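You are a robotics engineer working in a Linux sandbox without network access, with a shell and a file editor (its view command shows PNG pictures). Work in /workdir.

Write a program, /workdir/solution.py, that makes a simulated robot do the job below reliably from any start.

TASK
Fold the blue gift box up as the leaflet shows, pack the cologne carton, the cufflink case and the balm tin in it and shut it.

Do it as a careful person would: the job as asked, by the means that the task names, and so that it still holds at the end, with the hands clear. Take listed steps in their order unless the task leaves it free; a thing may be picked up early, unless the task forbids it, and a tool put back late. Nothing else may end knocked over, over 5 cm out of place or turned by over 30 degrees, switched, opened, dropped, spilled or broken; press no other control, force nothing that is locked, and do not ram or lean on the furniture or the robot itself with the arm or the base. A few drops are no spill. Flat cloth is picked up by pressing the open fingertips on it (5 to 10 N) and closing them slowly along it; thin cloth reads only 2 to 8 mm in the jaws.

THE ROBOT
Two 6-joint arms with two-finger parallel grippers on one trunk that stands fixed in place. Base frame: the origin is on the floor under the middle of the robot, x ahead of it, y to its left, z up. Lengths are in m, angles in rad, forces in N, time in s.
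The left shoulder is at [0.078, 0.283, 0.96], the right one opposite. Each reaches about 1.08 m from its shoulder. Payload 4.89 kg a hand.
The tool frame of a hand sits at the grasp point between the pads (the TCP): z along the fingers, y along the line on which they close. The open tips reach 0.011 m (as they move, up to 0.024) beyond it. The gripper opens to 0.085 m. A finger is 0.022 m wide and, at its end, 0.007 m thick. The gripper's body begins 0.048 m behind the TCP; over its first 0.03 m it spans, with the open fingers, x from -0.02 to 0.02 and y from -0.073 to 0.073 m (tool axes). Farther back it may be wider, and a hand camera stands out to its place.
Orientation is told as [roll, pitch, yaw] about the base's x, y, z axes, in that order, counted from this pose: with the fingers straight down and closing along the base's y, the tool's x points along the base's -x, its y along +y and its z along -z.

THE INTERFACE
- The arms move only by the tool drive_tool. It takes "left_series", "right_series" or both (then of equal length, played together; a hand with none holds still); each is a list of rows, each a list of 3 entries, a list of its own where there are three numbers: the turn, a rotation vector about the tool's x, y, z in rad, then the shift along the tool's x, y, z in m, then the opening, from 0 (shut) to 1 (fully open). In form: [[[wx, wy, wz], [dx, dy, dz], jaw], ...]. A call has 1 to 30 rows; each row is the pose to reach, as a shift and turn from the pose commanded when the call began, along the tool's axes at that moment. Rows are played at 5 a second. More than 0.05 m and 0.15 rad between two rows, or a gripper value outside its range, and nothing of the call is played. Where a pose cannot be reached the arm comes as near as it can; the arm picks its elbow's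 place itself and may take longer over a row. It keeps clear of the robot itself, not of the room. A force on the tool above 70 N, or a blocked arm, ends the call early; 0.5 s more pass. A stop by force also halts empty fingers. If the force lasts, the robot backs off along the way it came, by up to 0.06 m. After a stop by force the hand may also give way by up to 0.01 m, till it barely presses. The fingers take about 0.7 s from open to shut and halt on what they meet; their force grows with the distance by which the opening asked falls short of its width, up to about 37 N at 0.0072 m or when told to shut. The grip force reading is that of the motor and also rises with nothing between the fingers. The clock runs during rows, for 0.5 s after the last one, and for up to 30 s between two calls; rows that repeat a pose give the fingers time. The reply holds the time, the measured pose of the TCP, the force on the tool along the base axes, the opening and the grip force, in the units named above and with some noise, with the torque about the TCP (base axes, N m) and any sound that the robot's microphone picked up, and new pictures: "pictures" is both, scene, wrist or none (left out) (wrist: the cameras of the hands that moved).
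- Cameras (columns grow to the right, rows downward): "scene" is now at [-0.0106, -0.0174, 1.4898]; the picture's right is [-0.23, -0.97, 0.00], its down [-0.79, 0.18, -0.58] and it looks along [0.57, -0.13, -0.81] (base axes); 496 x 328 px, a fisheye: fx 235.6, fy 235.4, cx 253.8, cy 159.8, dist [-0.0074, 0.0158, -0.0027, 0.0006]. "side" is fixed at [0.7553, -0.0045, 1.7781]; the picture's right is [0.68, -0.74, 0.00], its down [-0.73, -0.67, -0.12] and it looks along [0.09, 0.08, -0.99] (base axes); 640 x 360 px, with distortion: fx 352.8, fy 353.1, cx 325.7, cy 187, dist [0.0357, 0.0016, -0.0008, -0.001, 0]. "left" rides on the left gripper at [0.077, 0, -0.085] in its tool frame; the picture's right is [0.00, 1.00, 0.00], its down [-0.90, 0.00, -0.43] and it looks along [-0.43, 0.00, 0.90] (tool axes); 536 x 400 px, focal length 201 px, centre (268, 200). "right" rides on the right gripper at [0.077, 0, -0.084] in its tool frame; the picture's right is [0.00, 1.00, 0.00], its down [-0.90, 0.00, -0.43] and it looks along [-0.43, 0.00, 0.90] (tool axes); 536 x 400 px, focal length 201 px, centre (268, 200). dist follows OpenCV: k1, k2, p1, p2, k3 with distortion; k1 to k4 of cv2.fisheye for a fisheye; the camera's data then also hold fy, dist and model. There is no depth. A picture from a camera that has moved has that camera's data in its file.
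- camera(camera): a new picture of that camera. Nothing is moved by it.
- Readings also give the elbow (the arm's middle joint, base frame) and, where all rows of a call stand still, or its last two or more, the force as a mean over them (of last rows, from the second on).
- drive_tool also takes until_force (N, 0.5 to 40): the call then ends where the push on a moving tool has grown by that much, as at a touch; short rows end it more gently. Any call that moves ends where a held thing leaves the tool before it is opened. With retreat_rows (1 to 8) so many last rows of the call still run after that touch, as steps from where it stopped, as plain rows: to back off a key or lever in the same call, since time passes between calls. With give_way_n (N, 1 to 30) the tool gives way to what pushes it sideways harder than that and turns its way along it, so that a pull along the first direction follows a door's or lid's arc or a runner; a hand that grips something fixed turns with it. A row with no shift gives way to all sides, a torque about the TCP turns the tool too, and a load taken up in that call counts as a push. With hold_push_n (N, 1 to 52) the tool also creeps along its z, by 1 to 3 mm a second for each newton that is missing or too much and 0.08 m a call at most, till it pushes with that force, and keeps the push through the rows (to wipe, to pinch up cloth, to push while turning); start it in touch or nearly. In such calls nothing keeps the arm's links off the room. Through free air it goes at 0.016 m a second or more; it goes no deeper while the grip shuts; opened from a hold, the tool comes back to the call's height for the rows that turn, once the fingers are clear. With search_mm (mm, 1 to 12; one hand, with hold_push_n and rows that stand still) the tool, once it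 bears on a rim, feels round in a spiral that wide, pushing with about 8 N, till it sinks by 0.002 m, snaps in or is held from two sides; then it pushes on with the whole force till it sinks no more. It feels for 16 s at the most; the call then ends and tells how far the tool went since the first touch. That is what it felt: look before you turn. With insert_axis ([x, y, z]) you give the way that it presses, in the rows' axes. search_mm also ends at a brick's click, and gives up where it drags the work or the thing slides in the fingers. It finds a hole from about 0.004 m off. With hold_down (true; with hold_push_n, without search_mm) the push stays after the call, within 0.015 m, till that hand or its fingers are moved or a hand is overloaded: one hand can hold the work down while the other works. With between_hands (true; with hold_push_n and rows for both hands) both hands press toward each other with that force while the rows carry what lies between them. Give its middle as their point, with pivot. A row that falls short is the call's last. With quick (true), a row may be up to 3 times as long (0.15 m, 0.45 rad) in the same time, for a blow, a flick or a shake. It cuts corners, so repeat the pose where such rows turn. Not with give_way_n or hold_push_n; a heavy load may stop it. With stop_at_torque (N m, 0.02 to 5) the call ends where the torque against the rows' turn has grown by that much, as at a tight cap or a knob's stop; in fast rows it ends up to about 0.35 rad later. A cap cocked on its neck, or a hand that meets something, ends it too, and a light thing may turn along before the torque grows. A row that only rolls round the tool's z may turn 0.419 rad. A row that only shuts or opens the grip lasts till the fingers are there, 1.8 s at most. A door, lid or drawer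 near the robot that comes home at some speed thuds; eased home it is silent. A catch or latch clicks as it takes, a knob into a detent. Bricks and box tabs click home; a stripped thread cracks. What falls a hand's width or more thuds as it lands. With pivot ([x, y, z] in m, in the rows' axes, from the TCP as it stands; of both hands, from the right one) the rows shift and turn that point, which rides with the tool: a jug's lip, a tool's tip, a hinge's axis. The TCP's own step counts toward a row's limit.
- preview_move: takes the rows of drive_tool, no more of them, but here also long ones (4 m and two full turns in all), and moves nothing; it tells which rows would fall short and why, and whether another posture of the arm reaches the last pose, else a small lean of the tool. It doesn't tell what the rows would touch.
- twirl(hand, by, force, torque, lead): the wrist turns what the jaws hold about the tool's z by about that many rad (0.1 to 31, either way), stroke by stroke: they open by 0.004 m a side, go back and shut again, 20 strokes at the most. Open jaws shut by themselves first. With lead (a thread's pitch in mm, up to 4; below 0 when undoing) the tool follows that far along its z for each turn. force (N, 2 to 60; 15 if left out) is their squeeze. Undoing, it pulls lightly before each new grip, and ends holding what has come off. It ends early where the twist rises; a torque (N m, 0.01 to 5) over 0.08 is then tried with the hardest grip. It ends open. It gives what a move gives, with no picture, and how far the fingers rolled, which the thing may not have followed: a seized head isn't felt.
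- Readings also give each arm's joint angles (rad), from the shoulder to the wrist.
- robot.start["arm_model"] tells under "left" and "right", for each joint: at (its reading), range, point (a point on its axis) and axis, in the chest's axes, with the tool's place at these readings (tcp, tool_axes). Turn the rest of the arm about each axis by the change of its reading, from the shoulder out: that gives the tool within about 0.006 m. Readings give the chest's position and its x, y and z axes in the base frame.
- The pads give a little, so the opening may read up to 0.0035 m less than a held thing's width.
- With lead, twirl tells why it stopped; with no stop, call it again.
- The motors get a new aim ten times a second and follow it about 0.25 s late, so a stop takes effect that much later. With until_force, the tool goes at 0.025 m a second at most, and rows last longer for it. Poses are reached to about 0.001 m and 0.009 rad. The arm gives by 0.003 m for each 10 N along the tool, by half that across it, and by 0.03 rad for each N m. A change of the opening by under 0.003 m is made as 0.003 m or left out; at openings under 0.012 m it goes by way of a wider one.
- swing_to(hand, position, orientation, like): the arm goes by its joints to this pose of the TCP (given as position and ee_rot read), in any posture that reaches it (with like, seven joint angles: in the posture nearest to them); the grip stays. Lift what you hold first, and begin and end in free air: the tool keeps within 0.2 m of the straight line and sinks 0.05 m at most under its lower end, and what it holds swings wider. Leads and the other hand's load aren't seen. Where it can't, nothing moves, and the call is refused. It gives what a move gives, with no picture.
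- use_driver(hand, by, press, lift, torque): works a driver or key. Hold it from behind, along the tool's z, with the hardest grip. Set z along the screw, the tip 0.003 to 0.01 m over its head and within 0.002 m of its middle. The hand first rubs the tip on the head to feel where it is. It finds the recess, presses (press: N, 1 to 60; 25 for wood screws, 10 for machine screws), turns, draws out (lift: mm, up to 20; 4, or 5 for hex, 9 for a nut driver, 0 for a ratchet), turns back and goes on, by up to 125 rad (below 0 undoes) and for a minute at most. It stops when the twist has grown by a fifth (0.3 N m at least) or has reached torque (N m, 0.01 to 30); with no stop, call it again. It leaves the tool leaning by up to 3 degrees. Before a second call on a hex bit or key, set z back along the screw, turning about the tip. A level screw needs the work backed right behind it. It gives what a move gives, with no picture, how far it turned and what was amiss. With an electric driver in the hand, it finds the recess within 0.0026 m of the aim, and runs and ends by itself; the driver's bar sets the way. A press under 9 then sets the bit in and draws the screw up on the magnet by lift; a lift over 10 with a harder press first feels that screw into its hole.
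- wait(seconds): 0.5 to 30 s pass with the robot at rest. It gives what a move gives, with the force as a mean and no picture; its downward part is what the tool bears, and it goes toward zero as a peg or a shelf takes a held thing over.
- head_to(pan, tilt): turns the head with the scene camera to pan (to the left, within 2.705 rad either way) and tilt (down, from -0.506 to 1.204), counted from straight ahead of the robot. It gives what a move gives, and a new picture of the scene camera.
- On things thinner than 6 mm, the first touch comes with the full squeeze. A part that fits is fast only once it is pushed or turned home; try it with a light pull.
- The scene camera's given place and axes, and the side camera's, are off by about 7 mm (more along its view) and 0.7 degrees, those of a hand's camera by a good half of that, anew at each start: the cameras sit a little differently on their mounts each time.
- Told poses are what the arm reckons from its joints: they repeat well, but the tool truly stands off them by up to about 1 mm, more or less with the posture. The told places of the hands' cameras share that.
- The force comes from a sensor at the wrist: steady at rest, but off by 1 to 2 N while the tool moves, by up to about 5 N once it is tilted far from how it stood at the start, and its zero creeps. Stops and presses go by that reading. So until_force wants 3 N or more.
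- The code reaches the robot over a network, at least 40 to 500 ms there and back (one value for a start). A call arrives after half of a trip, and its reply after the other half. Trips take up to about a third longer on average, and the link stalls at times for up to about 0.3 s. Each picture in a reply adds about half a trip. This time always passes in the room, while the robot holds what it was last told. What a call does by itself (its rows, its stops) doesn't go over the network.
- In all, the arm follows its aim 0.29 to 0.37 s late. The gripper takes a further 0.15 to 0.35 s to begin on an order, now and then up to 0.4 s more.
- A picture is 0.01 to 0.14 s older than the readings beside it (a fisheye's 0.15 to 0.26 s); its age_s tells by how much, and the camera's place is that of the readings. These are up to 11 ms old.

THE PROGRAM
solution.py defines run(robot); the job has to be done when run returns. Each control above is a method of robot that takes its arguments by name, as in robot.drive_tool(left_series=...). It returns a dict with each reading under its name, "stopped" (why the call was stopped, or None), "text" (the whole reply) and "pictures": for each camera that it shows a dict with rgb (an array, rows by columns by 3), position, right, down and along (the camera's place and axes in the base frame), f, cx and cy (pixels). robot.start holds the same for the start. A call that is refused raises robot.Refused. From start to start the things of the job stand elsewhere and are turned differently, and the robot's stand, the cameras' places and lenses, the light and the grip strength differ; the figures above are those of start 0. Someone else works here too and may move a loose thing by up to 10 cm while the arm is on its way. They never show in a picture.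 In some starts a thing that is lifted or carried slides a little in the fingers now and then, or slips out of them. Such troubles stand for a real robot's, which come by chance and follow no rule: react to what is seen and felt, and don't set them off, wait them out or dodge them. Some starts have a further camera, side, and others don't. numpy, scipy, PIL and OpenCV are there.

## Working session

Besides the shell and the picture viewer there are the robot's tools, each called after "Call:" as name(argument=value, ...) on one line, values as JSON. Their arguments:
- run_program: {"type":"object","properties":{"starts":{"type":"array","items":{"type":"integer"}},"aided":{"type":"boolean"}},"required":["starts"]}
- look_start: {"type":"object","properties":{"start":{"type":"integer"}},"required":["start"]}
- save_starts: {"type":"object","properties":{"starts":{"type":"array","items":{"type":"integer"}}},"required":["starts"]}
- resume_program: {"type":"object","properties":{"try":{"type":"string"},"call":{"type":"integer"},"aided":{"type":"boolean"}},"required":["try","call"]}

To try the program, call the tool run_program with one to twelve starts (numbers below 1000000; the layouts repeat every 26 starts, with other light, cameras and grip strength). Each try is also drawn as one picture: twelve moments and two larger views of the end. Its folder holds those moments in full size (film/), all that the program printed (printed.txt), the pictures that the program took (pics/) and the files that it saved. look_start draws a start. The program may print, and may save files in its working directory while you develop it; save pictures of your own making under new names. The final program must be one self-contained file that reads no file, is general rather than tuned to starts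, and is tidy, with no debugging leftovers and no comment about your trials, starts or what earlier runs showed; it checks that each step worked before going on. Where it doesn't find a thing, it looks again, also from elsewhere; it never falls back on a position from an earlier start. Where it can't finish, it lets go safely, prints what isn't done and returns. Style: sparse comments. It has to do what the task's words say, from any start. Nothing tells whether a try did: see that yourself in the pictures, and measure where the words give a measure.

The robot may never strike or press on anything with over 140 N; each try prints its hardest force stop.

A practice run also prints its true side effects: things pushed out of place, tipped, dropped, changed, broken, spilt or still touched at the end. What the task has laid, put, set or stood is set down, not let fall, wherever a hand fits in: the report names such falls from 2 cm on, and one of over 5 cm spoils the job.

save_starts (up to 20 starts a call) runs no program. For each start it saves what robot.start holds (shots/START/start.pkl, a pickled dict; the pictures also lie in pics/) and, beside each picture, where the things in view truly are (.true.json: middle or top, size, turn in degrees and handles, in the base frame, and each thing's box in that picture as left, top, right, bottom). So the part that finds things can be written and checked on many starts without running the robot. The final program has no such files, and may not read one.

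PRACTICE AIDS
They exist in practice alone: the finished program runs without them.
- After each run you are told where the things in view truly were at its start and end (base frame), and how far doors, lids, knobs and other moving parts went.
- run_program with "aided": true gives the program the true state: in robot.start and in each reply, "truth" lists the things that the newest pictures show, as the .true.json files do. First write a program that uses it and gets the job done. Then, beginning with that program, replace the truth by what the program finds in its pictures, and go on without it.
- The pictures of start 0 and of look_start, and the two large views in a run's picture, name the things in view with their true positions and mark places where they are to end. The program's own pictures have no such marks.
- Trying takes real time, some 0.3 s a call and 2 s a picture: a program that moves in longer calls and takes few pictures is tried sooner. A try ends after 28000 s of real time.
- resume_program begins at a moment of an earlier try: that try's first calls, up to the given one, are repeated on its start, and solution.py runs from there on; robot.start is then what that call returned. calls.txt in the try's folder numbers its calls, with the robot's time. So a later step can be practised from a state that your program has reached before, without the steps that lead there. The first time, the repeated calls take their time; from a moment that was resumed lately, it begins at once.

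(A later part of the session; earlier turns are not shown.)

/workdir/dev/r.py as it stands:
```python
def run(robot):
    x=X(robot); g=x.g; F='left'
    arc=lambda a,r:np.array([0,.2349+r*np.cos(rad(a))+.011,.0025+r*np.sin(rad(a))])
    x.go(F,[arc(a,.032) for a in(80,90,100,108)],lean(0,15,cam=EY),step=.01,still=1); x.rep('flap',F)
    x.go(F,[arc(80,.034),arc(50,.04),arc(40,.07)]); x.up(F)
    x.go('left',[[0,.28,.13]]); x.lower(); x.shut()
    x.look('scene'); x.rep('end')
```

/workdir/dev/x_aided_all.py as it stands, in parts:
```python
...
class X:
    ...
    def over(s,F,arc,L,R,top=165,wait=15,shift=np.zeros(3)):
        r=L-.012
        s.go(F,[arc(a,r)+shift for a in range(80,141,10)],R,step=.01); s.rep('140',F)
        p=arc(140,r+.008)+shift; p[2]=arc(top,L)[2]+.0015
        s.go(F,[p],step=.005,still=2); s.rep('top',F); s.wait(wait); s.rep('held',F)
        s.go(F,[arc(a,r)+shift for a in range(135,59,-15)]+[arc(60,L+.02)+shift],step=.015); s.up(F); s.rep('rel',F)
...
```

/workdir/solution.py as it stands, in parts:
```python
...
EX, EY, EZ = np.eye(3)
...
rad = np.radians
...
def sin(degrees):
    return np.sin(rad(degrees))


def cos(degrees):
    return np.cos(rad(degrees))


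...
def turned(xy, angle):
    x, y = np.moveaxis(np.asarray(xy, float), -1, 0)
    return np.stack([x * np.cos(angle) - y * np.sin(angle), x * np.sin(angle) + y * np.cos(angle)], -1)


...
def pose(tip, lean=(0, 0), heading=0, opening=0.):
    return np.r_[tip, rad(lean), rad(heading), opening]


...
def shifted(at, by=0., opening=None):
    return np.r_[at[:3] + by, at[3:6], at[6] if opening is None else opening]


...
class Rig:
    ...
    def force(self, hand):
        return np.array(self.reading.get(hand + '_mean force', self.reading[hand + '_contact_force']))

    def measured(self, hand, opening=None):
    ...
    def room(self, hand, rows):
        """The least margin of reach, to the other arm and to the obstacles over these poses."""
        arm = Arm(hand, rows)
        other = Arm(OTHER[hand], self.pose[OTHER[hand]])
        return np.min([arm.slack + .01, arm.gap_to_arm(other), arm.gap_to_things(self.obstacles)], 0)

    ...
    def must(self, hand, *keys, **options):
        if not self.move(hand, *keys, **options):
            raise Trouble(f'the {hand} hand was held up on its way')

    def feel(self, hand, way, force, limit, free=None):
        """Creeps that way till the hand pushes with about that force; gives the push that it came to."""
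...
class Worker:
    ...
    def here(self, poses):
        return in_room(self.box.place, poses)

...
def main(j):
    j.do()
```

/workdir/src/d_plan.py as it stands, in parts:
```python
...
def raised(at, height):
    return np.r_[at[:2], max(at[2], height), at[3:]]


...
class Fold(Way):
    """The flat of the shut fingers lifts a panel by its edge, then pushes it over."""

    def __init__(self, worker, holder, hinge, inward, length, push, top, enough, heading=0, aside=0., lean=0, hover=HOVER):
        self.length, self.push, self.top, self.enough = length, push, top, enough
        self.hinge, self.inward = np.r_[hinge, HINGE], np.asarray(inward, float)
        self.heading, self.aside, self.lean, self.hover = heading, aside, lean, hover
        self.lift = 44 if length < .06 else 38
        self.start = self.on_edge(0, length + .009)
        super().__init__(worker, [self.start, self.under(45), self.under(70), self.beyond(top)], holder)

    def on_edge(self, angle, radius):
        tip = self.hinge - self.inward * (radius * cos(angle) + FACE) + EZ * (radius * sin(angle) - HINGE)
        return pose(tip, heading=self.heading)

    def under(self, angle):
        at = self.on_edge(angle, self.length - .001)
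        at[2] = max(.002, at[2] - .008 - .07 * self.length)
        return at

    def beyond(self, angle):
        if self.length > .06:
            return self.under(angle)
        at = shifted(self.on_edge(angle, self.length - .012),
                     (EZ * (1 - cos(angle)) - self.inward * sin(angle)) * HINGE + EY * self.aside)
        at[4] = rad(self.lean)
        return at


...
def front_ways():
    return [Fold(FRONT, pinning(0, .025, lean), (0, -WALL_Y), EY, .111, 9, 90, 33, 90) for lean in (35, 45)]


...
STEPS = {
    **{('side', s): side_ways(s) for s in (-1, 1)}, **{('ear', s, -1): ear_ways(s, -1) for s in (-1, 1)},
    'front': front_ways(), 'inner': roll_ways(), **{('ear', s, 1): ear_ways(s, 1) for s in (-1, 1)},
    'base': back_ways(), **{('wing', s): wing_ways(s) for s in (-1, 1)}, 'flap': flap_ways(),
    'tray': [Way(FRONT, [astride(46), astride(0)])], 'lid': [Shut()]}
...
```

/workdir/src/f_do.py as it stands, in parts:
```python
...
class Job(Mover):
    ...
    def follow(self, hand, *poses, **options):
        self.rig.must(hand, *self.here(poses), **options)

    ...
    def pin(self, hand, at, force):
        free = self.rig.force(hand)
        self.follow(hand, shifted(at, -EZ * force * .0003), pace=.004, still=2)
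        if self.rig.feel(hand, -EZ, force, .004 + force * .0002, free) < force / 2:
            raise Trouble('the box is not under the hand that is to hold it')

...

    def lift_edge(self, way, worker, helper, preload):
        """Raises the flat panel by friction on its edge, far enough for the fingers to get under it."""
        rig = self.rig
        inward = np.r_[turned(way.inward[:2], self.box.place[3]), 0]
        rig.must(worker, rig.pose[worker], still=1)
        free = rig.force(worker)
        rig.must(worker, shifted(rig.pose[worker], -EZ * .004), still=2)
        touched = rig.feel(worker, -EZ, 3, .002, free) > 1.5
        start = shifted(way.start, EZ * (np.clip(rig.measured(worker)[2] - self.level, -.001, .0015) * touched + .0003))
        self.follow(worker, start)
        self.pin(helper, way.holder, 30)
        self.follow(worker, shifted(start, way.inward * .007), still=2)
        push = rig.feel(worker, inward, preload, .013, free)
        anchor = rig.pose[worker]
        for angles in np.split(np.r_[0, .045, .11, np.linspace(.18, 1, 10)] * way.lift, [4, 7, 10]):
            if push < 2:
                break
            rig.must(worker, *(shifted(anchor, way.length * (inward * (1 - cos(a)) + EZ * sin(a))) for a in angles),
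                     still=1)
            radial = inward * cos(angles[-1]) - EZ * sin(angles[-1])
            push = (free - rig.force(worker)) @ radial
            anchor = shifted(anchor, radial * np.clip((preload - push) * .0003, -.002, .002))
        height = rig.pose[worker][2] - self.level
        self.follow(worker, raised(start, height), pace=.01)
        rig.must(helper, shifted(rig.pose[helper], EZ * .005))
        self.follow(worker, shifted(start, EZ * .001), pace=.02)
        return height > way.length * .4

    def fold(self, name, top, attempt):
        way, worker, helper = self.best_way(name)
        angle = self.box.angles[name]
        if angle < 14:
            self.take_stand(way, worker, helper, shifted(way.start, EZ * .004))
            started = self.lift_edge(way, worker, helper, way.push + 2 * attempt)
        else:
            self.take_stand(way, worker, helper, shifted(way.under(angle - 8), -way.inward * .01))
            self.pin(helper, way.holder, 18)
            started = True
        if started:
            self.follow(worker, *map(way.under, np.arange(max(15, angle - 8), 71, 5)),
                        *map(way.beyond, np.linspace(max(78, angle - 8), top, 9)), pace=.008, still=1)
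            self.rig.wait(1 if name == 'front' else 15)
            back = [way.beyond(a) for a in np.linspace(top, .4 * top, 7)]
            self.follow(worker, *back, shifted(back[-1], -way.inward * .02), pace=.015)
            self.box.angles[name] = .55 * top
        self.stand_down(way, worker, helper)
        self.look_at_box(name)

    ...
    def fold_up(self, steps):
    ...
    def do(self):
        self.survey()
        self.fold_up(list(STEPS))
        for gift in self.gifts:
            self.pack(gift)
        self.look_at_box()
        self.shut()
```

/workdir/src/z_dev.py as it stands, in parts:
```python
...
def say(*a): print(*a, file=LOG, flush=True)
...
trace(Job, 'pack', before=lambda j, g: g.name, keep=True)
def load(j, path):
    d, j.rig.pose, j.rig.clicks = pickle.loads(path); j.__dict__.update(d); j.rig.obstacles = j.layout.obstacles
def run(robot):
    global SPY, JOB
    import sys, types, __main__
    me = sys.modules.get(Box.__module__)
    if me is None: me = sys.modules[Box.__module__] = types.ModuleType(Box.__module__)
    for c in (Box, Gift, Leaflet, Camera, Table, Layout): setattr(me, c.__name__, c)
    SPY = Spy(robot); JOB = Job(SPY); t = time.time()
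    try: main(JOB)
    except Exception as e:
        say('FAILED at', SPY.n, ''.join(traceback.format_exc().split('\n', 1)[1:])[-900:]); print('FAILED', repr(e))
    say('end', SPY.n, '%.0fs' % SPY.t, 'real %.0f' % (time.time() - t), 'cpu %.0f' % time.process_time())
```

```bash
cd /workdir; cat > dev/raw <<'E'
#!/bin/sh
# raw run from to
awk -v a=$2 -v b=$3 '$1>=a && $1<=b' /workdir/runs/$(printf %03d $1)_*/raw.txt | sed 's/  */ /g; s/\[ /[/g; s/ \]/]/g' | cut -c1-140
E
chmod +x dev/raw; dev/raw 31 231 258; dev/raw 31 40 56; grep -n "def roll" -A28 dev/x.py
```

```text
231 d l [0.7 25. 6.4] [-1.7 -0.3 7.6] w0.0/34 [-0.2 -201.2 59.9] [-0. -0.1 0.] w47.9/0
232 d l [0.7 25.1 6.4] [-3. -0.9 15.5] w0.0/34 [-0.4 -201.3 60.] [0.2 -0.2 0.1] w47.9/0
233 d r [0.9 25.3 6.4] [-2.3 -0.9 14.9] w0.0/34 [-0.5 -97.1 95.1] [0. -0.4 0.] w47.9/0
234 d r [1.2 24.3 6.2] [-1.5 -3.2 15.2] w0.0/34 [-0. -47.5 23.7] [-0. 12.8 9.] w51.5/8
235 d r [1.2 24.3 6.2] [-1.8 -2.8 15.2] w0.0/33 [0.2 -59.5 19.] [-0.8 -0.1 5.6] w16.5/4
236 d r [1.2 24.6 6.3] [-1.8 -2.1 14.8] w0.0/34 [0.2 -62.6 16.6] [-0.3 -3.4 1.1] w9.2/36
237 d r [1.2 24.8 6.3] [-1.4 -2. 15.1] w0.0/33 [-0.1 -61. 16.1] [-0.1 2.4 -0.3] w33.9/1
238 d r [1.3 25.5 6.6] [-1.6 -1.2 14.4] w0.0/34 [-0.4 -60.7 78.3] [-0.6 0.2 -1.] w33.9/0
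239 d r [1.3 25.5 6.6] [-1.5 -1.2 14.6] w0.0/34 [0.2 -58.5 77.4] [-0.8 -0.1 0.3] w0.0/33
240 d r [1.3 25.5 6.6] [-1.3 -1. 14.6] w0.0/34 [0.6 -57.3 58.4] [0.6 0.5 4.9] w0.0/33
241 d r [1.3 25.5 6.6] [-1. -0.6 14.2] w0.0/34 [0.2 -57.3 56.7] [0.2 -0.7 16.3] w0.0/32
242 d r [1.3 25.5 6.7] [-0.7 -0. 14.2] w0.0/34 [0.3 -56.7 56.6] [-0.5 -2. 22.4] w0.0/32
243 d r [1.4 25.5 6.7] [-0.7 -0.3 13.5] w0.0/34 [0.3 -56.2 56.5] [-2.6 -0.9 26.3] w0.0/32
244 d r [1.4 25.5 6.6] [-1.5 -0.5 14.3] w0.0/34 [-0.4 -58.8 77.1] [-0.4 0.1 -0.3] w0.0/34
245 d r [1.3 25.5 6.6] [-1.5 -1.2 14.6] w0.0/33 [-45.1 -58.3 77.4] [0.1 0.8 -0.4] w0.0/33
246 d r [1.4 25.6 6.6] [-1.7 -0.8 14.9] w0.0/34 [-45.3 -58.2 56.1] [-0.4 0.7 2.] w0.0/33
247 d r [1.4 25.6 6.6] [-1.8 -0.7 14.2] w0.0/34 [-43.8 -57.8 51.6] [3.2 0. 9.6] w0.0/34
248 d r [1.4 25.6 6.6] [-1.8 -0.6 14.2] w0.0/34 [-43.7 -57.8 51.3] [2.3 -3. 17.7] w0.0/33
249 d r [1.4 25.6 6.7] [-1.6 -0.2 13.5] w0.0/34 [-43.7 -57.6 51.2] [1.8 -5.1 24.3] w0.0/33
250 d r [1.4 25.6 6.6] [-1.4 -0.5 14.3] w0.0/33 [-45.9 -58.4 76.9] [-0.4 0.5 0.3] w0.0/33
251 d r [1.4 25.6 6.6] [-1.8 -0.6 14.5] w0.0/33 [44.9 -58.1 77.] [-0.6 -0.2 -0.6] w0.0/33
252 d r [1.5 25.7 6.6] [-1.5 -1.1 14.7] w0.0/34 [44.7 -57.9 55.7] [-0.9 0.2 0.4] w0.0/32
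253 d r [1.4 25.6 6.6] [-1.2 -1.1 14.1] w0.0/34 [44. -57.9 51.4] [-4.3 -2.5 9.] w0.0/32
254 d r [1.5 25.7 6.7] [-0.5 -0.2 12.8] w0.0/34 [44.1 -57.7 51.2] [-6. -5.6 18.7] w0.0/32
255 d r [1.4 25.8 6.7] [-0.5 -0.1 12.8] w0.0/34 [44.1 -57.5 51.1] [-4.9 -3.7 23.] w0.0/32
256 d r [1.4 25.8 6.6] [-1.1 -0.5 14.] w0.0/34 [44.7 -58.1 76.4] [-0.1 0. -0.6] w0.0/34
257 d r [1.4 25.8 6.6] [-1.4 -0.5 14.1] w0.0/34 [44.9 -57.8 121.] [0.5 0.3 -1.2] w0.0/34
258 d l [0.3 24.6 27.8] [0. 0.7 -1.8] w0.0/33 [45.2 -57.6 120.] [0.1 0.5 -0.6] w0.0/34
40 d r [15.6 -0.5 15.3] [0.4 0.6 -1.1] w0.0/33 [-165. -0.4 0.7] [0.2 -0.7 3.2] w0.0/33
41 d r [15.6 -0.5 15.3] [0.4 0.3 -1.2] w0.0/34 [-165. -0.4 0.7] [0. -1. 4.4] w0.0/34
42 d r [15.6 -0.3 15.2] [0.5 0.5 -1.] w0.0/34 [-165. -0.5 0.7] [0.1 0.4 0.1] w0.0/34
43 d l [15.5 -0.4 4.6] [-3.4 -1.7 15.8] w0.0/34 [-165.1 -0.5 1.] [0.3 0.1 0.3] w0.0/34
44 d l [15.5 -0.3 4.6] [-5.5 -2.9 24.9] w0.0/34 [-165.2 -0.7 1.1] [0.3 0.4 0.] w0.0/34
45 d r [15.5 -0.3 4.6] [-5.5 -3. 24.9] w0.0/33 [-158.1 -0.1 0.9] [0.2 0.7 -0.1] w0.0/33
46 d r [15.6 -0.3 4.6] [-5.6 -3. 24.8] w0.0/34 [-155.1 -0.1 1.5] [-2.3 -0.5 0.2] w0.0/32
47 d r [16.5 0.3 4.5] [-3. -2. 24.] w0.0/34 [-154.2 -0.2 1.3] [-6.7 -0.2 1.2] w0.0/32
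48 d r [16.8 0.4 4.5] [-1.7 -1.9 23.4] w0.0/33 [-153.9 -0.2 1.3] [-8.6 -0.5 1.8] w0.0/32
49 d r [17.5 0.4 4.4] [-0.3 -1.8 23.5] w0.0/34 [-153.1 -0.1 1.3] [-9.2 1. 0.9] w0.0/32
50 d r [17.8 0.5 4.4] [0.7 -1.8 22.8] w0.0/34 [-152.5 -0.2 8.1] [-7.7 0.7 -1.1] w0.0/32
51 d r [18.5 0.7 4.4] [2. -1.4 22.7] w0.0/34 [-149.4 -0.8 18.4] [-10.6 0.8 -0.5] w0.0/32
52 d r [18.6 0.7 4.4] [2.9 -1.4 21.9] w0.0/34 [-143.3 -0.5 30.1] [-12.8 -1.6 3.1] w0.0/32
53 d r [18.7 0.7 4.4] [3.5 -0.9 22.1] w0.0/34 [-135.1 -0.3 40.1] [-9.1 -1.5 5.4] w0.0/32
54 d r [18.7 0.7 4.4] [2.7 -1.3 22.6] w0.0/34 [-165.2 -0.6 37.4] [1. 0.1 -0.2] w0.0/34
55 d l [18.3 0.9 4.4] [5.4 -0. 12.3] w0.0/34 [-165. -0.4 37.4] [1.6 -0.2 -0.3] w0.0/33
56 d r [18.2 0.9 4.4] [5.1 0.2 12.9] w0.0/34 [-164.9 -0.4 2.] [-0. -0.1 0.3] w0.0/34
102:    def roll(s,F='right',K='left'):
103-        g=s.g; s.locate(); w=.048; R=lean()
104-        def at(y,z,w=w): return [0,y-.007-w/2,z]
105-        s.go(F,[at(-.17,.06)],R,w/.085,still=3); s.rep('w %.1f'%(g.last[F+'_grip_width']*1e3),F)
106-        s.go(F,[at(-.0655-.095*np.cos(rad(a)),.095*np.sin(rad(a))) for a in range(40,91,10)],step=.01,still=1); s.rep('up',F)
107-        for seg in([80,70],[60,50],[40,30],[20,10],[0]):
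108-            s.go(F,[at(-.061+.04*np.cos(rad(a)),.056+.038*np.sin(rad(a))) for a in seg],step=.005,still=1); s.rep('over %.1f'%(g.last[F+'_grip_width']*1e3),F)
109-        for z in(.048,.040,.032,.024,.016):
110-            s.go(F,[at(-.021,z)],step=.005,still=1); s.rep('down %.1f'%(g.last[F+'_grip_width']*1e3),F)
111-        s.look(F)
112-        for w in(.040,.032,.024,.016,.008):
113-            s.go(F,[[0,-.0655+w/2-(w-.008)*.25,.016]],jaw=w/.085,still=3); s.rep('shut %.1f'%(g.last[F+'_grip_width']*1e3),F)
114-        s.go(F,[[0,-.0606,.016]],jaw=0,still=4); s.rep('shut %.1f'%(g.last[F+'_grip_width']*1e3),F)
115-        s.go(F,[[0,-.0606,.016]],jaw=.4,still=4); s.up(F); s.rep('rel',F)
116-    def fold(s,F,K,H,u,L,at,Rk,Rf,lift=44,stop=70,sink=.013,pre=12,touch=True):
117-        g=s.g; s.locate(); H=np.array([*H,.0015])
118-        s.up(F); s.up(K); s.to(K,[*at,.02],Rk)
119-        s.to(F,H-u*(L+.011+.01)+EZ*.006,Rf); z0=max(-.001,s.touch(F,.009)[2]); s.go(F,[s.tip(F)*[1,1,0]+EZ*z0])
120-        tk=s.touch(K,.025); s.go(K,[tk-EZ*.014],step=.003,still=2); s.rep('hold',K)
121-        t=s.tip(F)+u*.005; f0=s.F(F)
122-        for i in range(10):
123-            t=t+u*.002; s.go(F,[t],still=2); f=-(s.F(F)-f0)@u
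124-            if f>4: break
125-        s.rep('edge',F); t=t+u*(pre-f)*.0003
126-        for seg in np.split(np.r_[0,.045,.11,np.linspace(.18,1,10)]*lift,[4,7,10]):
127-            s.go(F,[t+u*L*(1-np.cos(rad(a)))+EZ*L*np.sin(rad(a)) for a in seg],still=1); s.rep('lift',F)
128-            r=u*np.cos(rad(seg[-1]))-EZ*np.sin(rad(seg[-1])); f=-(s.F(F)-f0)@r
129-            t=t+r*np.clip((pre-f)*.0003,-.002,.002)
130-        s.go(F,[s.tip(F)-u*L*.55],step=.01); s.locate(); H[2]+=z0
```

```bash
cd /workdir; cat > dev/rs <<'E'
#!/usr/bin/env python3
# rs RUN CALL 'code' : builds solution.py for resume_program
import sys,glob,base64,zlib,os
run,call,code=int(sys.argv[1]),int(sys.argv[2]),sys.argv[3]
b=base64.b64encode(zlib.compress(open(glob.glob(f'/workdir/runs/{run:03d}_*/state{call:03d}.pkl')[0],'rb').read())).decode()
open('/workdir/src/r.py','w').write(f"import base64,zlib\ndef main(j):\n    SPY.n={call}; load(j,zlib.decompress(base64.b64decode('{b}')))\n"+''.join('    '+l+'\n' for l in code.split('\n')))
os.system('/workdir/src/mk r.py')
E
chmod +x dev/rs
python3 - <<'E'
p='src/z_dev.py'; s=open(p).read()
s=s.replace("def load(j, path):","""def peek(tag='', cam=None):
    for c in [cam] if cam else HANDS: SPY.camera(camera=c); SPY.n -= 0
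    say('   peek', SPY.n, tag, ' '.join('%s=%.0f' % (''.join(w[0] for w in k.split()), t['now']) for k, t in SPY.T.items() if t['n'] >= SPY.n - 1 and abs(t.get('now', 0)) > 2))
def rest(j, name):
    S = list(STEPS); j.fold_up(S[S.index(name):]); j.finish()
def load(j, path):""")
s=s.replace("''.join(traceback.format_exc().split('\\n', 1)[1:])[-900:])","repr(e), [(f.name, f.lineno) for f in traceback.extract_tb(e.__traceback__) if len(f.name) > 2][2:])")
open(p,'w').write(s)

p='src/f_do.py'; s=open(p).read()
a=s.index("    def lift_edge(self"); b=s.index("    def fold(self")
s=s[:a]+'''    def lift_edge(self, way, worker, helper, preload):
        """Raises a flat panel: one fingertip lifts its edge by friction and hands it to the flat of the other."""
        rig = self.rig
        inward = np.r_[turned(way.inward[:2], self.box.place[3]), 0]
        start = self.here(shifted(way.start, opening=way.SPREAD))
        side = max((-1, 1), key=lambda s: rig.room(worker, [way.rocked(start, inward, s, 1, -1)])[0]
                   - .01 * s * np.cross(EZ, inward)[0])
        start = way.rocked(start, inward, side, 0, 1)
        rig.must(worker, shifted(start, EZ * .004), still=2)
        free = rig.force(worker)
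        rig.must(worker, start, still=2)
        if rig.feel(worker, -EZ, 3, .002, free) > 1.5:
            start[2] = self.level + np.clip(rig.measured(worker)[2] - self.level, -.001, .0015)
        rig.must(worker, start)
        self.pin(helper, way.holder, 30)
        rig.must(worker, shifted(start, inward * .005), still=2)
        push = rig.feel(worker, inward, preload, .014, free)
        square = way.rocked(rig.pose[worker], inward, side, 0, -1)
        rig.must(worker, *(way.rocked(square, inward, side, roll, swing) for roll, swing in (
            (.25, 1), (.5, 1), (.75, 1), (1, 1), (1, 1), (1, .3), (1, -.3), (1, -1))), still=1)
        anchor, first = rig.pose[worker], np.degrees(way.HEAD_START / way.length)
        for angles in np.split(np.linspace(first, way.lift, 13)[1:], 3):
            rig.must(worker, *(shifted(anchor, way.length * (inward * (cos(first) - cos(a)) + EZ * (sin(a) - sin(first))))
                               for a in angles), still=1)
            radial = inward * cos(angles[-1]) - EZ * sin(angles[-1])
            push = (free - rig.force(worker)) @ radial
            if push < 1 and angles[-1] < way.lift:
                break
            anchor = shifted(anchor, radial * np.clip((.7 * preload - push) * .0003, -.002, .002))
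        height = rig.pose[worker][2] - self.level
        self.follow(worker, raised(way.start, height), pace=.01)
        rig.must(helper, shifted(rig.pose[helper], EZ * .005))
        self.follow(worker, shifted(way.start, EZ * .0015), pace=.02)
        return height > way.length * .4

'''+s[b:]
s=s.replace("""        self.fold_up(list(STEPS))
        for gift""","""        self.fold_up(list(STEPS))
        self.finish()

    def finish(self):
        for gift""")
open(p,'w').write(s)

p='src/d_plan.py'; s=open(p).read()
s=s.replace('''    """The flat of the shut fingers lifts a panel by its edge, then pushes it over."""
''','''    """The flat of the fingers lifts a panel by its edge, then pushes it over."""
    SPREAD, HEAD_START = .016, .005
''')
s=s.replace('''    def on_edge(self''','''    def rocked(self, at, inward, side, roll, swing):
        """Rolled onto the fingertip on that side, and swung so that the other fingertip leads."""
        along, span = side * np.cross(EZ, inward), self.SPREAD + .014
        tilt = roll * self.HEAD_START / span
        rise = span / 2 * (EZ * np.sin(tilt) + along * (1 - np.cos(tilt)))
        return at + np.r_[rise, along[:2] * tilt, side * swing * rad(5), 0]

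    def on_edge(self''')
s=s.replace("EY, .111, 9, 90","EY, .111, 7, 90")
open(p,'w').write(s)
E
dev/rs 31 121 "j.fold('front',90,0); peek(); j.lock_front()"
```

```text
(no output)
```

Call:
resume_program(try="031_start1", call=121, aided=true)

```text
start 1: the program ran to its end; ended at 411 s after 53 calls; force stops 0; side effects: none; picture: runs/032_start1/film.png
truly, at the start (base frame, m): blue gift box middle [0.675, 0.152, 0.741], turned -31.0 degrees; cologne carton middle [0.927, 0.121, 0.751], turned -1.0 degrees; blue gift box inside top [0.675, 0.153, 0.743], turned -31.0 degrees; cufflink case middle [0.482, -0.022, 0.751], turned -19.0 degrees; balm tin middle [0.948, -0.002, 0.75], turned 34.0 degrees; blue gift box inner wall middle [0.598, 0.023, 0.741], turned to -0.0 degrees (shut 90.0, open 0.0); blue gift box wall top middle [0.613, 0.048, 0.741], turned to -0.0 degrees (shut 90.0, open 0.0); blue gift box left back ear middle [0.619, 0.289, 0.741], turned to 0.0 degrees (shut 90.0, open 0.0); blue gift box left side middle [0.573, 0.212, 0.741], turned to -0.0 degrees (shut 90.0, open 0.0); blue gift box right front ear middle [0.73, 0.014, 0.741], turned to -0.0 degrees (shut 90.0, open 0.0); blue gift box front wall middle [0.628, 0.074, 0.741], turned to -0.0 degrees (shut 90.0, open 0.0); blue gift box left lid wing middle [0.675, 0.36, 0.741], turned to 0.0 degrees (shut 90.0, open 0.0); blue gift box left front ear middle [0.527, 0.135, 0.741], turned to -0.0 degrees (shut 90.0, open 0.0); blue gift box back wall middle [0.721, 0.23, 0.741], turned to -0.0 degrees (shut 90.0, open 0.0); blue gift box lid middle [0.765, 0.303, 0.741], turned to -0.0 degrees (shut 90.0, open 0.0); blue gift box right side middle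 [0.776, 0.091, 0.741], turned to -0.0 degrees (shut 90.0, open 0.0)
truly, at the end (base frame, m): blue gift box middle [0.665, 0.139, 0.742], turned -30.0 degrees; cologne carton middle [0.927, 0.121, 0.751], turned -1.0 degrees; blue gift box inside top [0.666, 0.14, 0.743], turned -30.0 degrees; cufflink case middle [0.482, -0.022, 0.751], turned -19.0 degrees; balm tin middle [0.948, -0.002, 0.75], turned 34.0 degrees; blue gift box wall top middle [0.635, 0.086, 0.795], turned to 89.7 degrees (shut 90.0, open 0.0); blue gift box right front ear middle [0.689, 0.055, 0.768], turned to 89.6 degrees (shut 90.0, open 0.0); blue gift box front wall middle [0.633, 0.083, 0.768], turned to 89.5 degrees (shut 90.0, open 0.0); blue gift box inner wall middle [0.637, 0.09, 0.768], turned to 89.5 degrees (shut 90.0, open 0.0); blue gift box right back ear middle [0.793, 0.168, 0.768], turned to -7.9 degrees (shut 90.0, open 0.0); blue gift box left front ear middle [0.581, 0.118, 0.768], turned to 89.6 degrees (shut 90.0, open 0.0); blue gift box lid middle [0.754, 0.291, 0.742], turned to -0.0 degrees (shut 90.0, open 0.0); blue gift box right side middle [0.745, 0.093, 0.768], turned to 89.2 degrees (shut 90.0, open 0.0); blue gift box back wall middle [0.711, 0.217, 0.742], turned to -0.0 degrees (shut 90.0, open 0.0); blue gift box right lid wing middle [0.847, 0.241, 0.742], turned to 0.0 degrees (shut 90.0, open 0.0); blue gift box left back ear middle [0.628, 0.265, 0.768], turned to -6.7 degrees (shut 90.0, open 0.0)
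truly, parts that move: blue gift box inner wall turns from 90 (shut) to 0 (open) degrees: -0 at the start, -0.2 to 108.4 on the way, 89.5 at the end; blue gift box wall top turns from 90 (shut) to 0 (open) degrees: -0 at the start, -0.5 to 96.5 on the way, 89.7 at the end; blue gift box left back ear turns from 90 (shut) to 0 (open) degrees: 0 at the start, -18.2 to 0.1 on the way, -6.7 at the end; blue gift box left side turns from 90 (shut) to 0 (open) degrees: -0 at the start, -0 to 142.7 on the way, 89.2 at the end; blue gift box right front ear turns from 90 (shut) to 0 (open) degrees: -0 at the start, -20 to 162 on the way, 89.6 at the end; blue gift box front wall turns from 90 (shut) to 0 (open) degrees: -0 at the start, -0 to 90.5 on the way, 89.5 at the end; blue gift box left lid wing turns from 90 (shut) to 0 (open) degrees: 0 at the start, 0 to 0 on the way, 0 at the end; blue gift box left front ear turns from 90 (shut) to 0 (open) degrees: -0 at the start, -18.2 to 163.5 on the way, 89.6 at the end
```

```bash
cd /workdir; dev/lg; dev/raw 32 130 142; dev/raw 32 150 166
```

```text
== /workdir/runs/032_start1
121 0s fold ('front', 90, 'right')
  150 look_at_box 0.665 0.140 331 err(-0.9 -1.4 -0.5) fr=46/36 to=0/17 s-=79 e--=97/98 e-+=0/-7 s+=79/79 e+-=96/96 e++=0/-8 q0.90
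   peek 152  wt=17 rfe=96 fw=36 rbe=-8 lfe=98 rs=79 lbe=-7
152 366s lock_front 
   !! 164 ['heard: click, click']
  174 look_at_box 0.666 0.140 330 err(-0.2 -1.3 -0.4) fr=88/90 to=87/90 in=90/90 s-=88 e--=90/90 e-+=0/-7 s+=89/89 e+-=90/90 e++=0/-8 q0.62
end 174 411s real 121 cpu 3
130 d r [0.7 25.1 4.4] [-5.8 -3.2 26.5] w0.0/33 [-0.1 -188.5 1.6] [-0.7 0.8 -0.4] w16.0/0
131 d r [0.9 25.3 4.4] [-5.6 -2.7 26.5] w0.0/34 [-0.1 -187.3 2.1] [-0.3 -3.4 1.3] w16.0/0
132 d r [1. 25.5 4.4] [-5.2 -2.4 26.6] w0.0/33 [0. -187.1 2.1] [-1. -4.5 1.7] w15.7/0
133 d r [1.1 25.7 4.4] [-4.6 -2.3 26.5] w0.0/33 [-0. -186.8 2.1] [0.3 -5.9 1.8] w16.0/0
134 d r [1.3 26.3 4.3] [-4.1 -0.4 25.5] w0.0/34 [-1.1 -185.8 3.4] [-1.9 -6.3 -0.8] w16.0/1
135 d r [1.5 26.5 4.3] [-3.5 -0.4 25.9] w0.0/34 [-0.8 -182.3 26.3] [-0.6 -4.5 -0.8] w16.0/0
136 d r [1.7 26.7 4.3] [-3.1 0.3 25.8] w0.0/34 [-0.5 -173.6 48.] [-0.9 -4.2 -0.7] w16.0/0
137 d r [1.7 26.8 4.3] [-2.9 0.2 25.6] w0.0/34 [-0.7 -160.9 67.3] [-0.7 -3.8 -0.2] w16.0/0
138 d r [2. 26.9 4.4] [-3. 0.5 26.] w0.0/34 [0.5 -195.2 66.6] [-0.7 -0.3 -0.4] w0.0/34
139 d l [1.9 26.9 4.4] [0. 1.5 13.] w0.0/34 [0.6 -195. 66.4] [-0.9 -0.2 -0.2] w0.0/34
140 d r [1.9 26.9 4.4] [-0.3 1.5 13.9] w0.0/34 [0.5 -194.8 1.] [-0.1 0. -0.3] w0.0/34
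141 d r [1.8 28.6 4.3] [-0.3 5.5 12.8] w0.0/34 [0. -89.8 93.] [-0.8 -2.4 1.2] w0.0/32
142 d r [1.8 28.5 4.3] [-0.4 5.3 12.5] w0.0/34 [0.2 -74.9 94.1] [-1.1 -1.3 0.8] w0.0/32
153 d l [0.4 25. 15.8] [0.3 0.5 -1.2] w0.0/33 [37.4 -122.5 210.5] [-0.7 -0.3 -0.6] w0.0/34
154 d r [0.4 25. 15.9] [0.2 0.4 -1.1] w0.0/34 [-0.1 -200.7 60.2] [0.1 0.2 -0.6] w48.4/0
155 d l [0.1 24.9 6.3] [-2.2 -1. 9.] w0.0/34 [-0.2 -200.8 60.4] [-0.1 0.4 -0.9] w48.4/0
156 d l [0.2 24.9 6.4] [-3.4 -1.8 15.5] w0.0/34 [-0.3 -200.9 60.5] [0.2 0.5 -0.7] w48.4/0
157 d r [0.3 25.1 6.4] [-3.1 -1.9 15.] w0.0/34 [0. -97. 95.7] [-0.3 -1. 0.] w48.4/0
158 d r [0.5 25.2 6.4] [-2.6 -1.6 15.] w0.0/34 [-0.1 -50.8 18.8] [-0.5 1.2 3.] w49.6/1
159 d r [0.6 25.1 6.4] [-1.9 -2. 15.2] w0.0/33 [-0.3 -56.9 15.9] [-0.6 6.4 -0.5] w20.4/18
160 d r [0.9 25.3 6.5] [-2. -1.4 14.9] w0.0/34 [-0.3 -61.7 16.8] [0.8 -2.3 -0.2] w9.5/27
161 d r [1. 25.3 6.5] [-1.7 -1.2 15.1] w0.0/34 [-0.7 -60.6 16.4] [-0.4 0.3 0.3] w34.4/0
162 d r [1. 25.3 6.5] [-1.6 -1. 14.4] w0.0/34 [-0. -60.8 78.9] [-0.7 -0.4 -0.6] w34.4/0
163 d r [1. 25.3 6.5] [-1.7 -1.4 14.8] w0.0/34 [-0.3 -58.3 77.3] [-1.1 -0.4 -0.5] w0.0/30
164 d r [1. 25.4 6.5] [-1.3 -0.9 14.5] w0.0/34 [-0.2 -58. 57.4] [-0.6 0.4 4.4] w0.0/31
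165 d r [1. 25.5 6.4] [-1. -0.3 14.] w0.0/33 [-0.2 -57.1 56.9] [-1.2 -0.7 15.7] w0.0/31
166 d r [1. 25.5 6.4] [-0.2 -0.5 13.6] w0.0/34 [-0.4 -56.8 56.4] [-2.6 -0.7 21.6] w0.0/32
```

```bash
cd /workdir; dev/rs 31 228 "way, worker, helper = j.best_way('inner')
j.take_stand(way, worker, helper, way.path[0]); j.pin(helper, way.holder, 18)
for tag,seg in [('rise',way.rise),('o1',way.over[:3]),('o2',way.over[3:6]),('o3',way.over[6:]),('d40',[way.finger(-.021,.04)]),('d28',[way.finger(-.021,.028)]),('d16',[way.down]),('s1',way.shut[:2]),('s2',way.shut[2:])]:
    j.follow(worker,*seg,pace=.005,still=3); peek(tag,helper)
j.follow(worker, pose([0, -EAR_Y, .016]), still=3); peek('shut')"
```

```text
(no output)
```

Call:
resume_program(try="031_start1", call=228, aided=true)

```text
start 1: the program ran to its end; ended at 547 s after 25 calls; force stops 0; side effects: gift box is still touched; gift box front is still touched; gift box inner is still touched; picture: runs/033_start1/film.png
truly, at the start (base frame, m): blue gift box middle [0.675, 0.152, 0.741], turned -31.0 degrees; cologne carton middle [0.927, 0.121, 0.751], turned -1.0 degrees; blue gift box inside top [0.675, 0.153, 0.743], turned -31.0 degrees; cufflink case middle [0.482, -0.022, 0.751], turned -19.0 degrees; balm tin middle [0.948, -0.002, 0.75], turned 34.0 degrees; blue gift box inner wall middle [0.598, 0.023, 0.741], turned to -0.0 degrees (shut 90.0, open 0.0); blue gift box wall top middle [0.613, 0.048, 0.741], turned to -0.0 degrees (shut 90.0, open 0.0); blue gift box left back ear middle [0.619, 0.289, 0.741], turned to 0.0 degrees (shut 90.0, open 0.0); blue gift box left side middle [0.573, 0.212, 0.741], turned to -0.0 degrees (shut 90.0, open 0.0); blue gift box right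 front ear middle [0.73, 0.014, 0.741], turned to -0.0 degrees (shut 90.0, open 0.0); blue gift box front wall middle [0.628, 0.074, 0.741], turned to -0.0 degrees (shut 90.0, open 0.0); blue gift box left lid wing middle [0.675, 0.36, 0.741], turned to 0.0 degrees (shut 90.0, open 0.0); blue gift box left front ear middle [0.527, 0.135, 0.741], turned to -0.0 degrees (shut 90.0, open 0.0); blue gift box back wall middle [0.721, 0.23, 0.741], turned to -0.0 degrees (shut 90.0, open 0.0); blue gift box lid middle [0.765, 0.303, 0.741], turned to -0.0 degrees (shut 90.0, open 0.0); blue gift box right side middle [0.776, 0.091, 0.741], turned to -0.0 degrees (shut 90.0, open 0.0)
truly, at the end (base frame, m): blue gift box middle [0.667, 0.141, 0.741], turned -31.0 degrees; cologne carton middle [0.927, 0.121, 0.751], turned -1.0 degrees; blue gift box inside top [0.668, 0.142, 0.743], turned -31.0 degrees; cufflink case middle [0.482, -0.022, 0.751], turned -19.0 degrees; balm tin middle [0.948, -0.002, 0.75], turned 34.0 degrees; blue gift box inner wall middle [0.638, 0.091, 0.772], turned to 121.9 degrees (shut 90.0, open 0.0); blue gift box front wall middle [0.635, 0.086, 0.768], turned to 90.5 degrees (shut 90.0, open 0.0); blue gift box wall top middle [0.636, 0.089, 0.796], turned to 57.5 degrees (shut 90.0, open 0.0); blue gift box back wall middle [0.714, 0.219, 0.742], turned to 0.0 degrees (shut 90.0, open 0.0); blue gift box left front ear middle [0.582, 0.121, 0.769], turned to 90.0 degrees (shut 90.0, open 0.0); blue gift box right front ear middle [0.691, 0.056, 0.769], turned to 90.0 degrees (shut 90.0, open 0.0); blue gift box right side middle [0.747, 0.094, 0.768], turned to 87.8 degrees (shut 90.0, open 0.0); blue gift box left side middle [0.588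, 0.188, 0.768], turned to 87.7 degrees (shut 90.0, open 0.0); blue gift box right back ear middle [0.796, 0.169, 0.768], turned to -7.9 degrees (shut 90.0, open 0.0); blue gift box left back ear middle [0.631, 0.267, 0.768], turned to -6.7 degrees (shut 90.0, open 0.0); blue gift box lid middle [0.757, 0.292, 0.742], turned to -0.0 degrees (shut 90.0, open 0.0)
truly, parts that move: blue gift box inner wall turns from 90 (shut) to 0 (open) degrees: -0 at the start, -1.6 to 122.1 on the way, 121.9 at the end; blue gift box wall top turns from 90 (shut) to 0 (open) degrees: -0 at the start, -0.3 to 57.5 on the way, 57.5 at the end; blue gift box left back ear turns from 90 (shut) to 0 (open) degrees: 0 at the start, -6.7 to 0 on the way, -6.7 at the end; blue gift box left side turns from 90 (shut) to 0 (open) degrees: -0 at the start, -0 to 87.7 on the way, 87.7 at the end; blue gift box right front ear turns from 90 (shut) to 0 (open) degrees: -0 at the start, -0 to 99.5 on the way, 90 at the end; blue gift box front wall turns from 90 (shut) to 0 (open) degrees: -0 at the start, -0 to 91.8 on the way, 90.5 at the end; blue gift box left lid wing turns from 90 (shut) to 0 (open) degrees: 0 at the start, 0 to 0 on the way, 0 at the end; blue gift box left front ear turns from 90 (shut) to 0 (open) degrees: -0 at the start, -0 to 100.3 on the way, 90 at the end
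```

```bash
cd /workdir; dev/lg; dev/raw 33 232 256 | grep ' d ' | cut -d' ' -f1,11-; ls runs/033_start1/pics | tr '\n' ' '
```

```text
== /workdir/runs/033_start1
   peek 234 rise iw=5 wt=39 fw=71 rs=79 ls=81 lbe=-7 rbe=-8 rfe=96 lfe=98
   peek 236 o1 iw=6 wt=42 fw=84 rs=79 ls=81 lbe=-7 rbe=-8 rfe=96 lfe=98
   peek 238 o2 iw=14 wt=46 fw=92 rs=80 ls=81 lbe=-7 rbe=-8 rfe=100 lfe=100
   peek 240 o3 iw=50 wt=41 fw=91 rs=81 ls=81 lbe=-7 rbe=-8 rfe=98 lfe=98
   peek 242 d40 iw=82 wt=38 fw=88 rs=83 ls=83 lbe=-7 rbe=-8 rfe=89 lfe=89
   peek 244 d28 iw=97 wt=39 fw=88 rs=84 ls=84 lbe=-7 rbe=-8 rfe=89 lfe=89
   peek 246 d16 iw=105 wt=43 fw=89 rs=86 ls=86 lbe=-7 rbe=-8 rfe=89 lfe=89
   peek 248 s1 iw=112 wt=53 fw=89 rs=87 ls=87 lbe=-7 rbe=-8 rfe=90 lfe=90
   peek 250 s2 iw=118 wt=52 fw=90 rs=88 ls=88 lbe=-7 rbe=-8 rfe=90 lfe=90
   peek 253 shut iw=122 wt=57 fw=90 rs=88 ls=88 lbe=-7 rbe=-8 rfe=90 lfe=90
end 253 547s real 53 cpu 1
232 [-0.5 -201.1 60.5] [-0.2 0.2 0.2] w47.9/0
233 [-0.3 -96.7 95.6] [-0.6 -1.3 0.3] w47.9/0
235 [-0.5 -71.9 89.5] [-1.1 -0.7 1.2] w47.9/0
237 [0.1 -57.8 77.3] [-0.1 -0.2 4.9] w47.9/1
239 [0.2 -51. 59.9] [-1.4 0.4 7.6] w48.7/2
241 [-0.1 -51.3 43.9] [0.3 2.8 6.9] w49.6/2
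243 [0.2 -50.6 32.7] [-0.5 5.8 6.8] w50.7/4
245 [0.1 -49.3 21.7] [-0.7 7.7 7.5] w52.1/5
247 [0. -52.5 23.1] [-2.3 5.7 11.] w34.7/6
249 [0.1 -59.4 16.1] [-1.5 2.5 1.2] w16.5/2
251 [0.2 -61.8 15.8] [-0.5 -2.5 -0.3] w9.2/42
270_right.json 270_right.png 276_left.json 276_left.png 279_left.json 279_left.png 281_left.json 281_left.png 283_left.json 283_left.png 285_left.json 285_left.png 287_left.json 287_left.png 289_left.json 289_left.png 291_left.json 291_left.png 293_left.json 293_left.png 295_left.json 295_left.png 296_right.json 296_right.png 
```

```bash
cd /workdir; dev/raw 31 56 60; dev/rs 31 228 "way, worker, helper = j.best_way('inner')
j.take_stand(way, worker, helper, way.path[0]); j.pin(helper, way.holder, 18)
j.follow(worker, *way.rise, pace=.01, still=1); j.follow(worker, *way.over, way.down, pace=.005, still=1); j.follow(worker, *(at for at in way.shut for _ in range(3)))
j.follow(worker, pose([0, -EAR_Y, .02]), still=3); peek('shut',helper)
j.follow(worker, pose([0, -EAR_Y, .02],opening=.006), still=3); peek('light',helper)
for d in (4,8,12,15,18):
    j.follow(worker, pose([0, -EAR_Y, .02-d/1e3],opening=.006),pace=.004, still=2); peek(d,helper)
j.follow(worker, pose([0, -EAR_Y, .016],opening=.006)); j.follow(worker, pose([0, -EAR_Y, .016],opening=.034),still=4); peek('open',helper)"
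```

```text
56 d r [18.2 0.9 4.4] [5.1 0.2 12.9] w0.0/34 [-164.9 -0.4 2.] [-0. -0.1 0.3] w0.0/34
57 d r [18.1 0.9 4.4] [5.2 0.2 11.7] w0.0/34 [-69.7 -40. 28.2] [-5. -2.3 8.2] w0.0/32
58 w [17.9 1. 4.4] [4.4 0.3 11.9] w0.0/34 [-69. -40. 27.2] [-3.4 -1.6 6.5] w0.0/32
59 d r [17.8 0.9 4.4] [4.3 0.5 12.1] w0.0/34 [-144.9 -40.7 36.1] [0.8 -0.4 -1.3] w0.0/34
60 d r [17.8 0.9 4.4] [3.5 0.6 12.7] w0.0/34 [-145.3 -40.5 99.9] [0.7 -0.2 -1.9] w0.0/34
```

Call:
resume_program(try="031_start1", call=228, aided=true)

```text
start 1: the program ran to its end; ended at 547 s after 24 calls; force stops 0; side effects: gift box is still touched; gift box inner is still touched; picture: runs/034_start1/film.png
truly, at the start (base frame, m): blue gift box middle [0.675, 0.152, 0.741], turned -31.0 degrees; cologne carton middle [0.927, 0.121, 0.751], turned -1.0 degrees; blue gift box inside top [0.675, 0.153, 0.743], turned -31.0 degrees; cufflink case middle [0.482, -0.022, 0.751], turned -19.0 degrees; balm tin middle [0.948, -0.002, 0.75], turned 34.0 degrees; blue gift box inner wall middle [0.598, 0.023, 0.741], turned to -0.0 degrees (shut 90.0, open 0.0); blue gift box wall top middle [0.613, 0.048, 0.741], turned to -0.0 degrees (shut 90.0, open 0.0); blue gift box left back ear middle [0.619, 0.289, 0.741], turned to 0.0 degrees (shut 90.0, open 0.0); blue gift box left side middle [0.573, 0.212, 0.741], turned to -0.0 degrees (shut 90.0, open 0.0); blue gift box right front ear middle [0.73, 0.014, 0.741], turned to -0.0 degrees (shut 90.0, open 0.0); blue gift box front wall middle [0.628, 0.074, 0.741], turned to -0.0 degrees (shut 90.0, open 0.0); blue gift box left lid wing middle [0.675, 0.36, 0.741], turned to 0.0 degrees (shut 90.0, open 0.0); blue gift box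 left front ear middle [0.527, 0.135, 0.741], turned to -0.0 degrees (shut 90.0, open 0.0); blue gift box back wall middle [0.721, 0.23, 0.741], turned to -0.0 degrees (shut 90.0, open 0.0); blue gift box lid middle [0.765, 0.303, 0.741], turned to -0.0 degrees (shut 90.0, open 0.0); blue gift box right side middle [0.776, 0.091, 0.741], turned to -0.0 degrees (shut 90.0, open 0.0)
truly, at the end (base frame, m): blue gift box middle [0.667, 0.141, 0.741], turned -31.0 degrees; cologne carton middle [0.927, 0.121, 0.751], turned -1.0 degrees; blue gift box inside top [0.668, 0.142, 0.743], turned -31.0 degrees; cufflink case middle [0.482, -0.022, 0.751], turned -19.0 degrees; balm tin middle [0.948, -0.002, 0.75], turned 34.0 degrees; blue gift box inner wall middle [0.642, 0.097, 0.774], turned to 109.0 degrees (shut 90.0, open 0.0); blue gift box front wall middle [0.634, 0.085, 0.768], turned to 89.0 degrees (shut 90.0, open 0.0); blue gift box wall top middle [0.635, 0.087, 0.797], turned to 51.1 degrees (shut 90.0, open 0.0); blue gift box back wall middle [0.714, 0.219, 0.742], turned to 0.0 degrees (shut 90.0, open 0.0); blue gift box left front ear middle [0.582, 0.121, 0.769], turned to 89.5 degrees (shut 90.0, open 0.0); blue gift box right front ear middle [0.69, 0.056, 0.769], turned to 89.5 degrees (shut 90.0, open 0.0); blue gift box right side middle [0.747, 0.093, 0.768], turned to 87.8 degrees (shut 90.0, open 0.0); blue gift box left side middle [0.588, 0.188, 0.768], turned to 87.8 degrees (shut 90.0, open 0.0); blue gift box right back ear middle [0.796, 0.169, 0.768], turned to -7.9 degrees (shut 90.0, open 0.0); blue gift box left back ear middle [0.631, 0.267, 0.768], turned to -6.7 degrees (shut 90.0, open 0.0); blue gift box lid middle [0.757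, 0.292, 0.742], turned to -0.1 degrees (shut 90.0, open 0.0)
truly, parts that move: blue gift box inner wall turns from 90 (shut) to 0 (open) degrees: -0 at the start, -0 to 121.5 on the way, 109 at the end; blue gift box wall top turns from 90 (shut) to 0 (open) degrees: -0 at the start, -0 to 60.7 on the way, 51.1 at the end; blue gift box left back ear turns from 90 (shut) to 0 (open) degrees: 0 at the start, -6.7 to 0 on the way, -6.7 at the end; blue gift box left side turns from 90 (shut) to 0 (open) degrees: -0 at the start, -0 to 87.9 on the way, 87.8 at the end; blue gift box right front ear turns from 90 (shut) to 0 (open) degrees: -0 at the start, -0 to 96.4 on the way, 89.5 at the end; blue gift box front wall turns from 90 (shut) to 0 (open) degrees: -0 at the start, -0 to 90.5 on the way, 89 at the end; blue gift box left lid wing turns from 90 (shut) to 0 (open) degrees: 0 at the start, 0 to 0 on the way, 0 at the end; blue gift box left front ear turns from 90 (shut) to 0 (open) degrees: -0 at the start, -0 to 98 on the way, 89.5 at the end
```

```bash
cd /workdir; dev/lg; dev/raw 34 236 256 | grep ' d ' | cut -d' ' -f1,11-
```

```text
== /workdir/runs/034_start1
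   peek 237 shut iw=122 fw=90 wt=58 rfe=90 lfe=90 rs=88 ls=88 rbe=-8 lbe=-7
   peek 239 light iw=120 fw=90 wt=59 rfe=90 lfe=90 rs=88 ls=88 rbe=-8 lbe=-7
   peek 241 4 iw=120 fw=90 wt=60 rfe=90 lfe=90 rs=88 ls=88 rbe=-8 lbe=-7
   peek 243 8 iw=120 fw=90 wt=60 rfe=90 lfe=90 rs=88 ls=88 rbe=-8 lbe=-7
   peek 245 12 iw=119 fw=90 wt=60 rfe=90 lfe=90 rs=88 ls=88 rbe=-8 lbe=-7
   peek 247 15 iw=119 fw=90 wt=61 rfe=90 lfe=90 rs=88 ls=88 rbe=-8 lbe=-7
   peek 249 18 iw=119 fw=90 wt=61 rfe=90 lfe=90 rs=88 ls=88 rbe=-8 lbe=-7
   peek 252 open iw=109 fw=89 wt=51 rfe=90 lfe=90 rs=88 ls=88 rbe=-8 lbe=-7
end 252 547s real 62 cpu 1
236 [0.3 -62.1 17.7] [0.8 -1.7 -3.6] w9.2/35
238 [0.1 -61.9 18.2] [0.4 -2.1 -3.9] w9.5/11
240 [0.2 -61.8 17.8] [-0.1 -4.6 2.6] w9.5/10
242 [0.2 -61.7 17.7] [-1.3 -6.6 9.5] w9.5/11
244 [0.3 -61.4 16.7] [-0.8 -7.3 15.5] w9.5/11
246 [0.3 -61.5 14.2] [-0.2 -7.6 15.7] w9.5/11
248 [0.3 -61.4 11.6] [0.1 -7.3 16.] w9.5/11
250 [0.2 -61.1 13.8] [3.7 1.8 -7.3] w9.5/12
251 [-0.7 -60.5 17.3] [-1.2 1.3 1.9] w33.9/1
```

```bash
cd /workdir; dev/rs 31 228 "way, worker, helper = j.best_way('inner')
j.take_stand(way, worker, helper, way.path[0]); j.pin(helper, way.holder, 18)
j.follow(worker, *way.rise, pace=.01, still=1); j.follow(worker, *way.over, way.down, pace=.005, still=1); j.follow(worker, *(at for at in way.shut for _ in range(3)))
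j.follow(worker, pose([0, -EAR_Y, .02]), still=3); peek('shut',helper)
for d in (10,16,20,24,28,32):
    j.follow(worker, pose([0, -EAR_Y-.001, .02-d/1e3]),pace=.004, still=2); peek(d,helper)
j.follow(worker, pose([0, -EAR_Y, .012])); j.follow(worker, pose([0, -EAR_Y, .012],opening=.034),still=4); peek('open',helper)"
```

```text
(no output)
```

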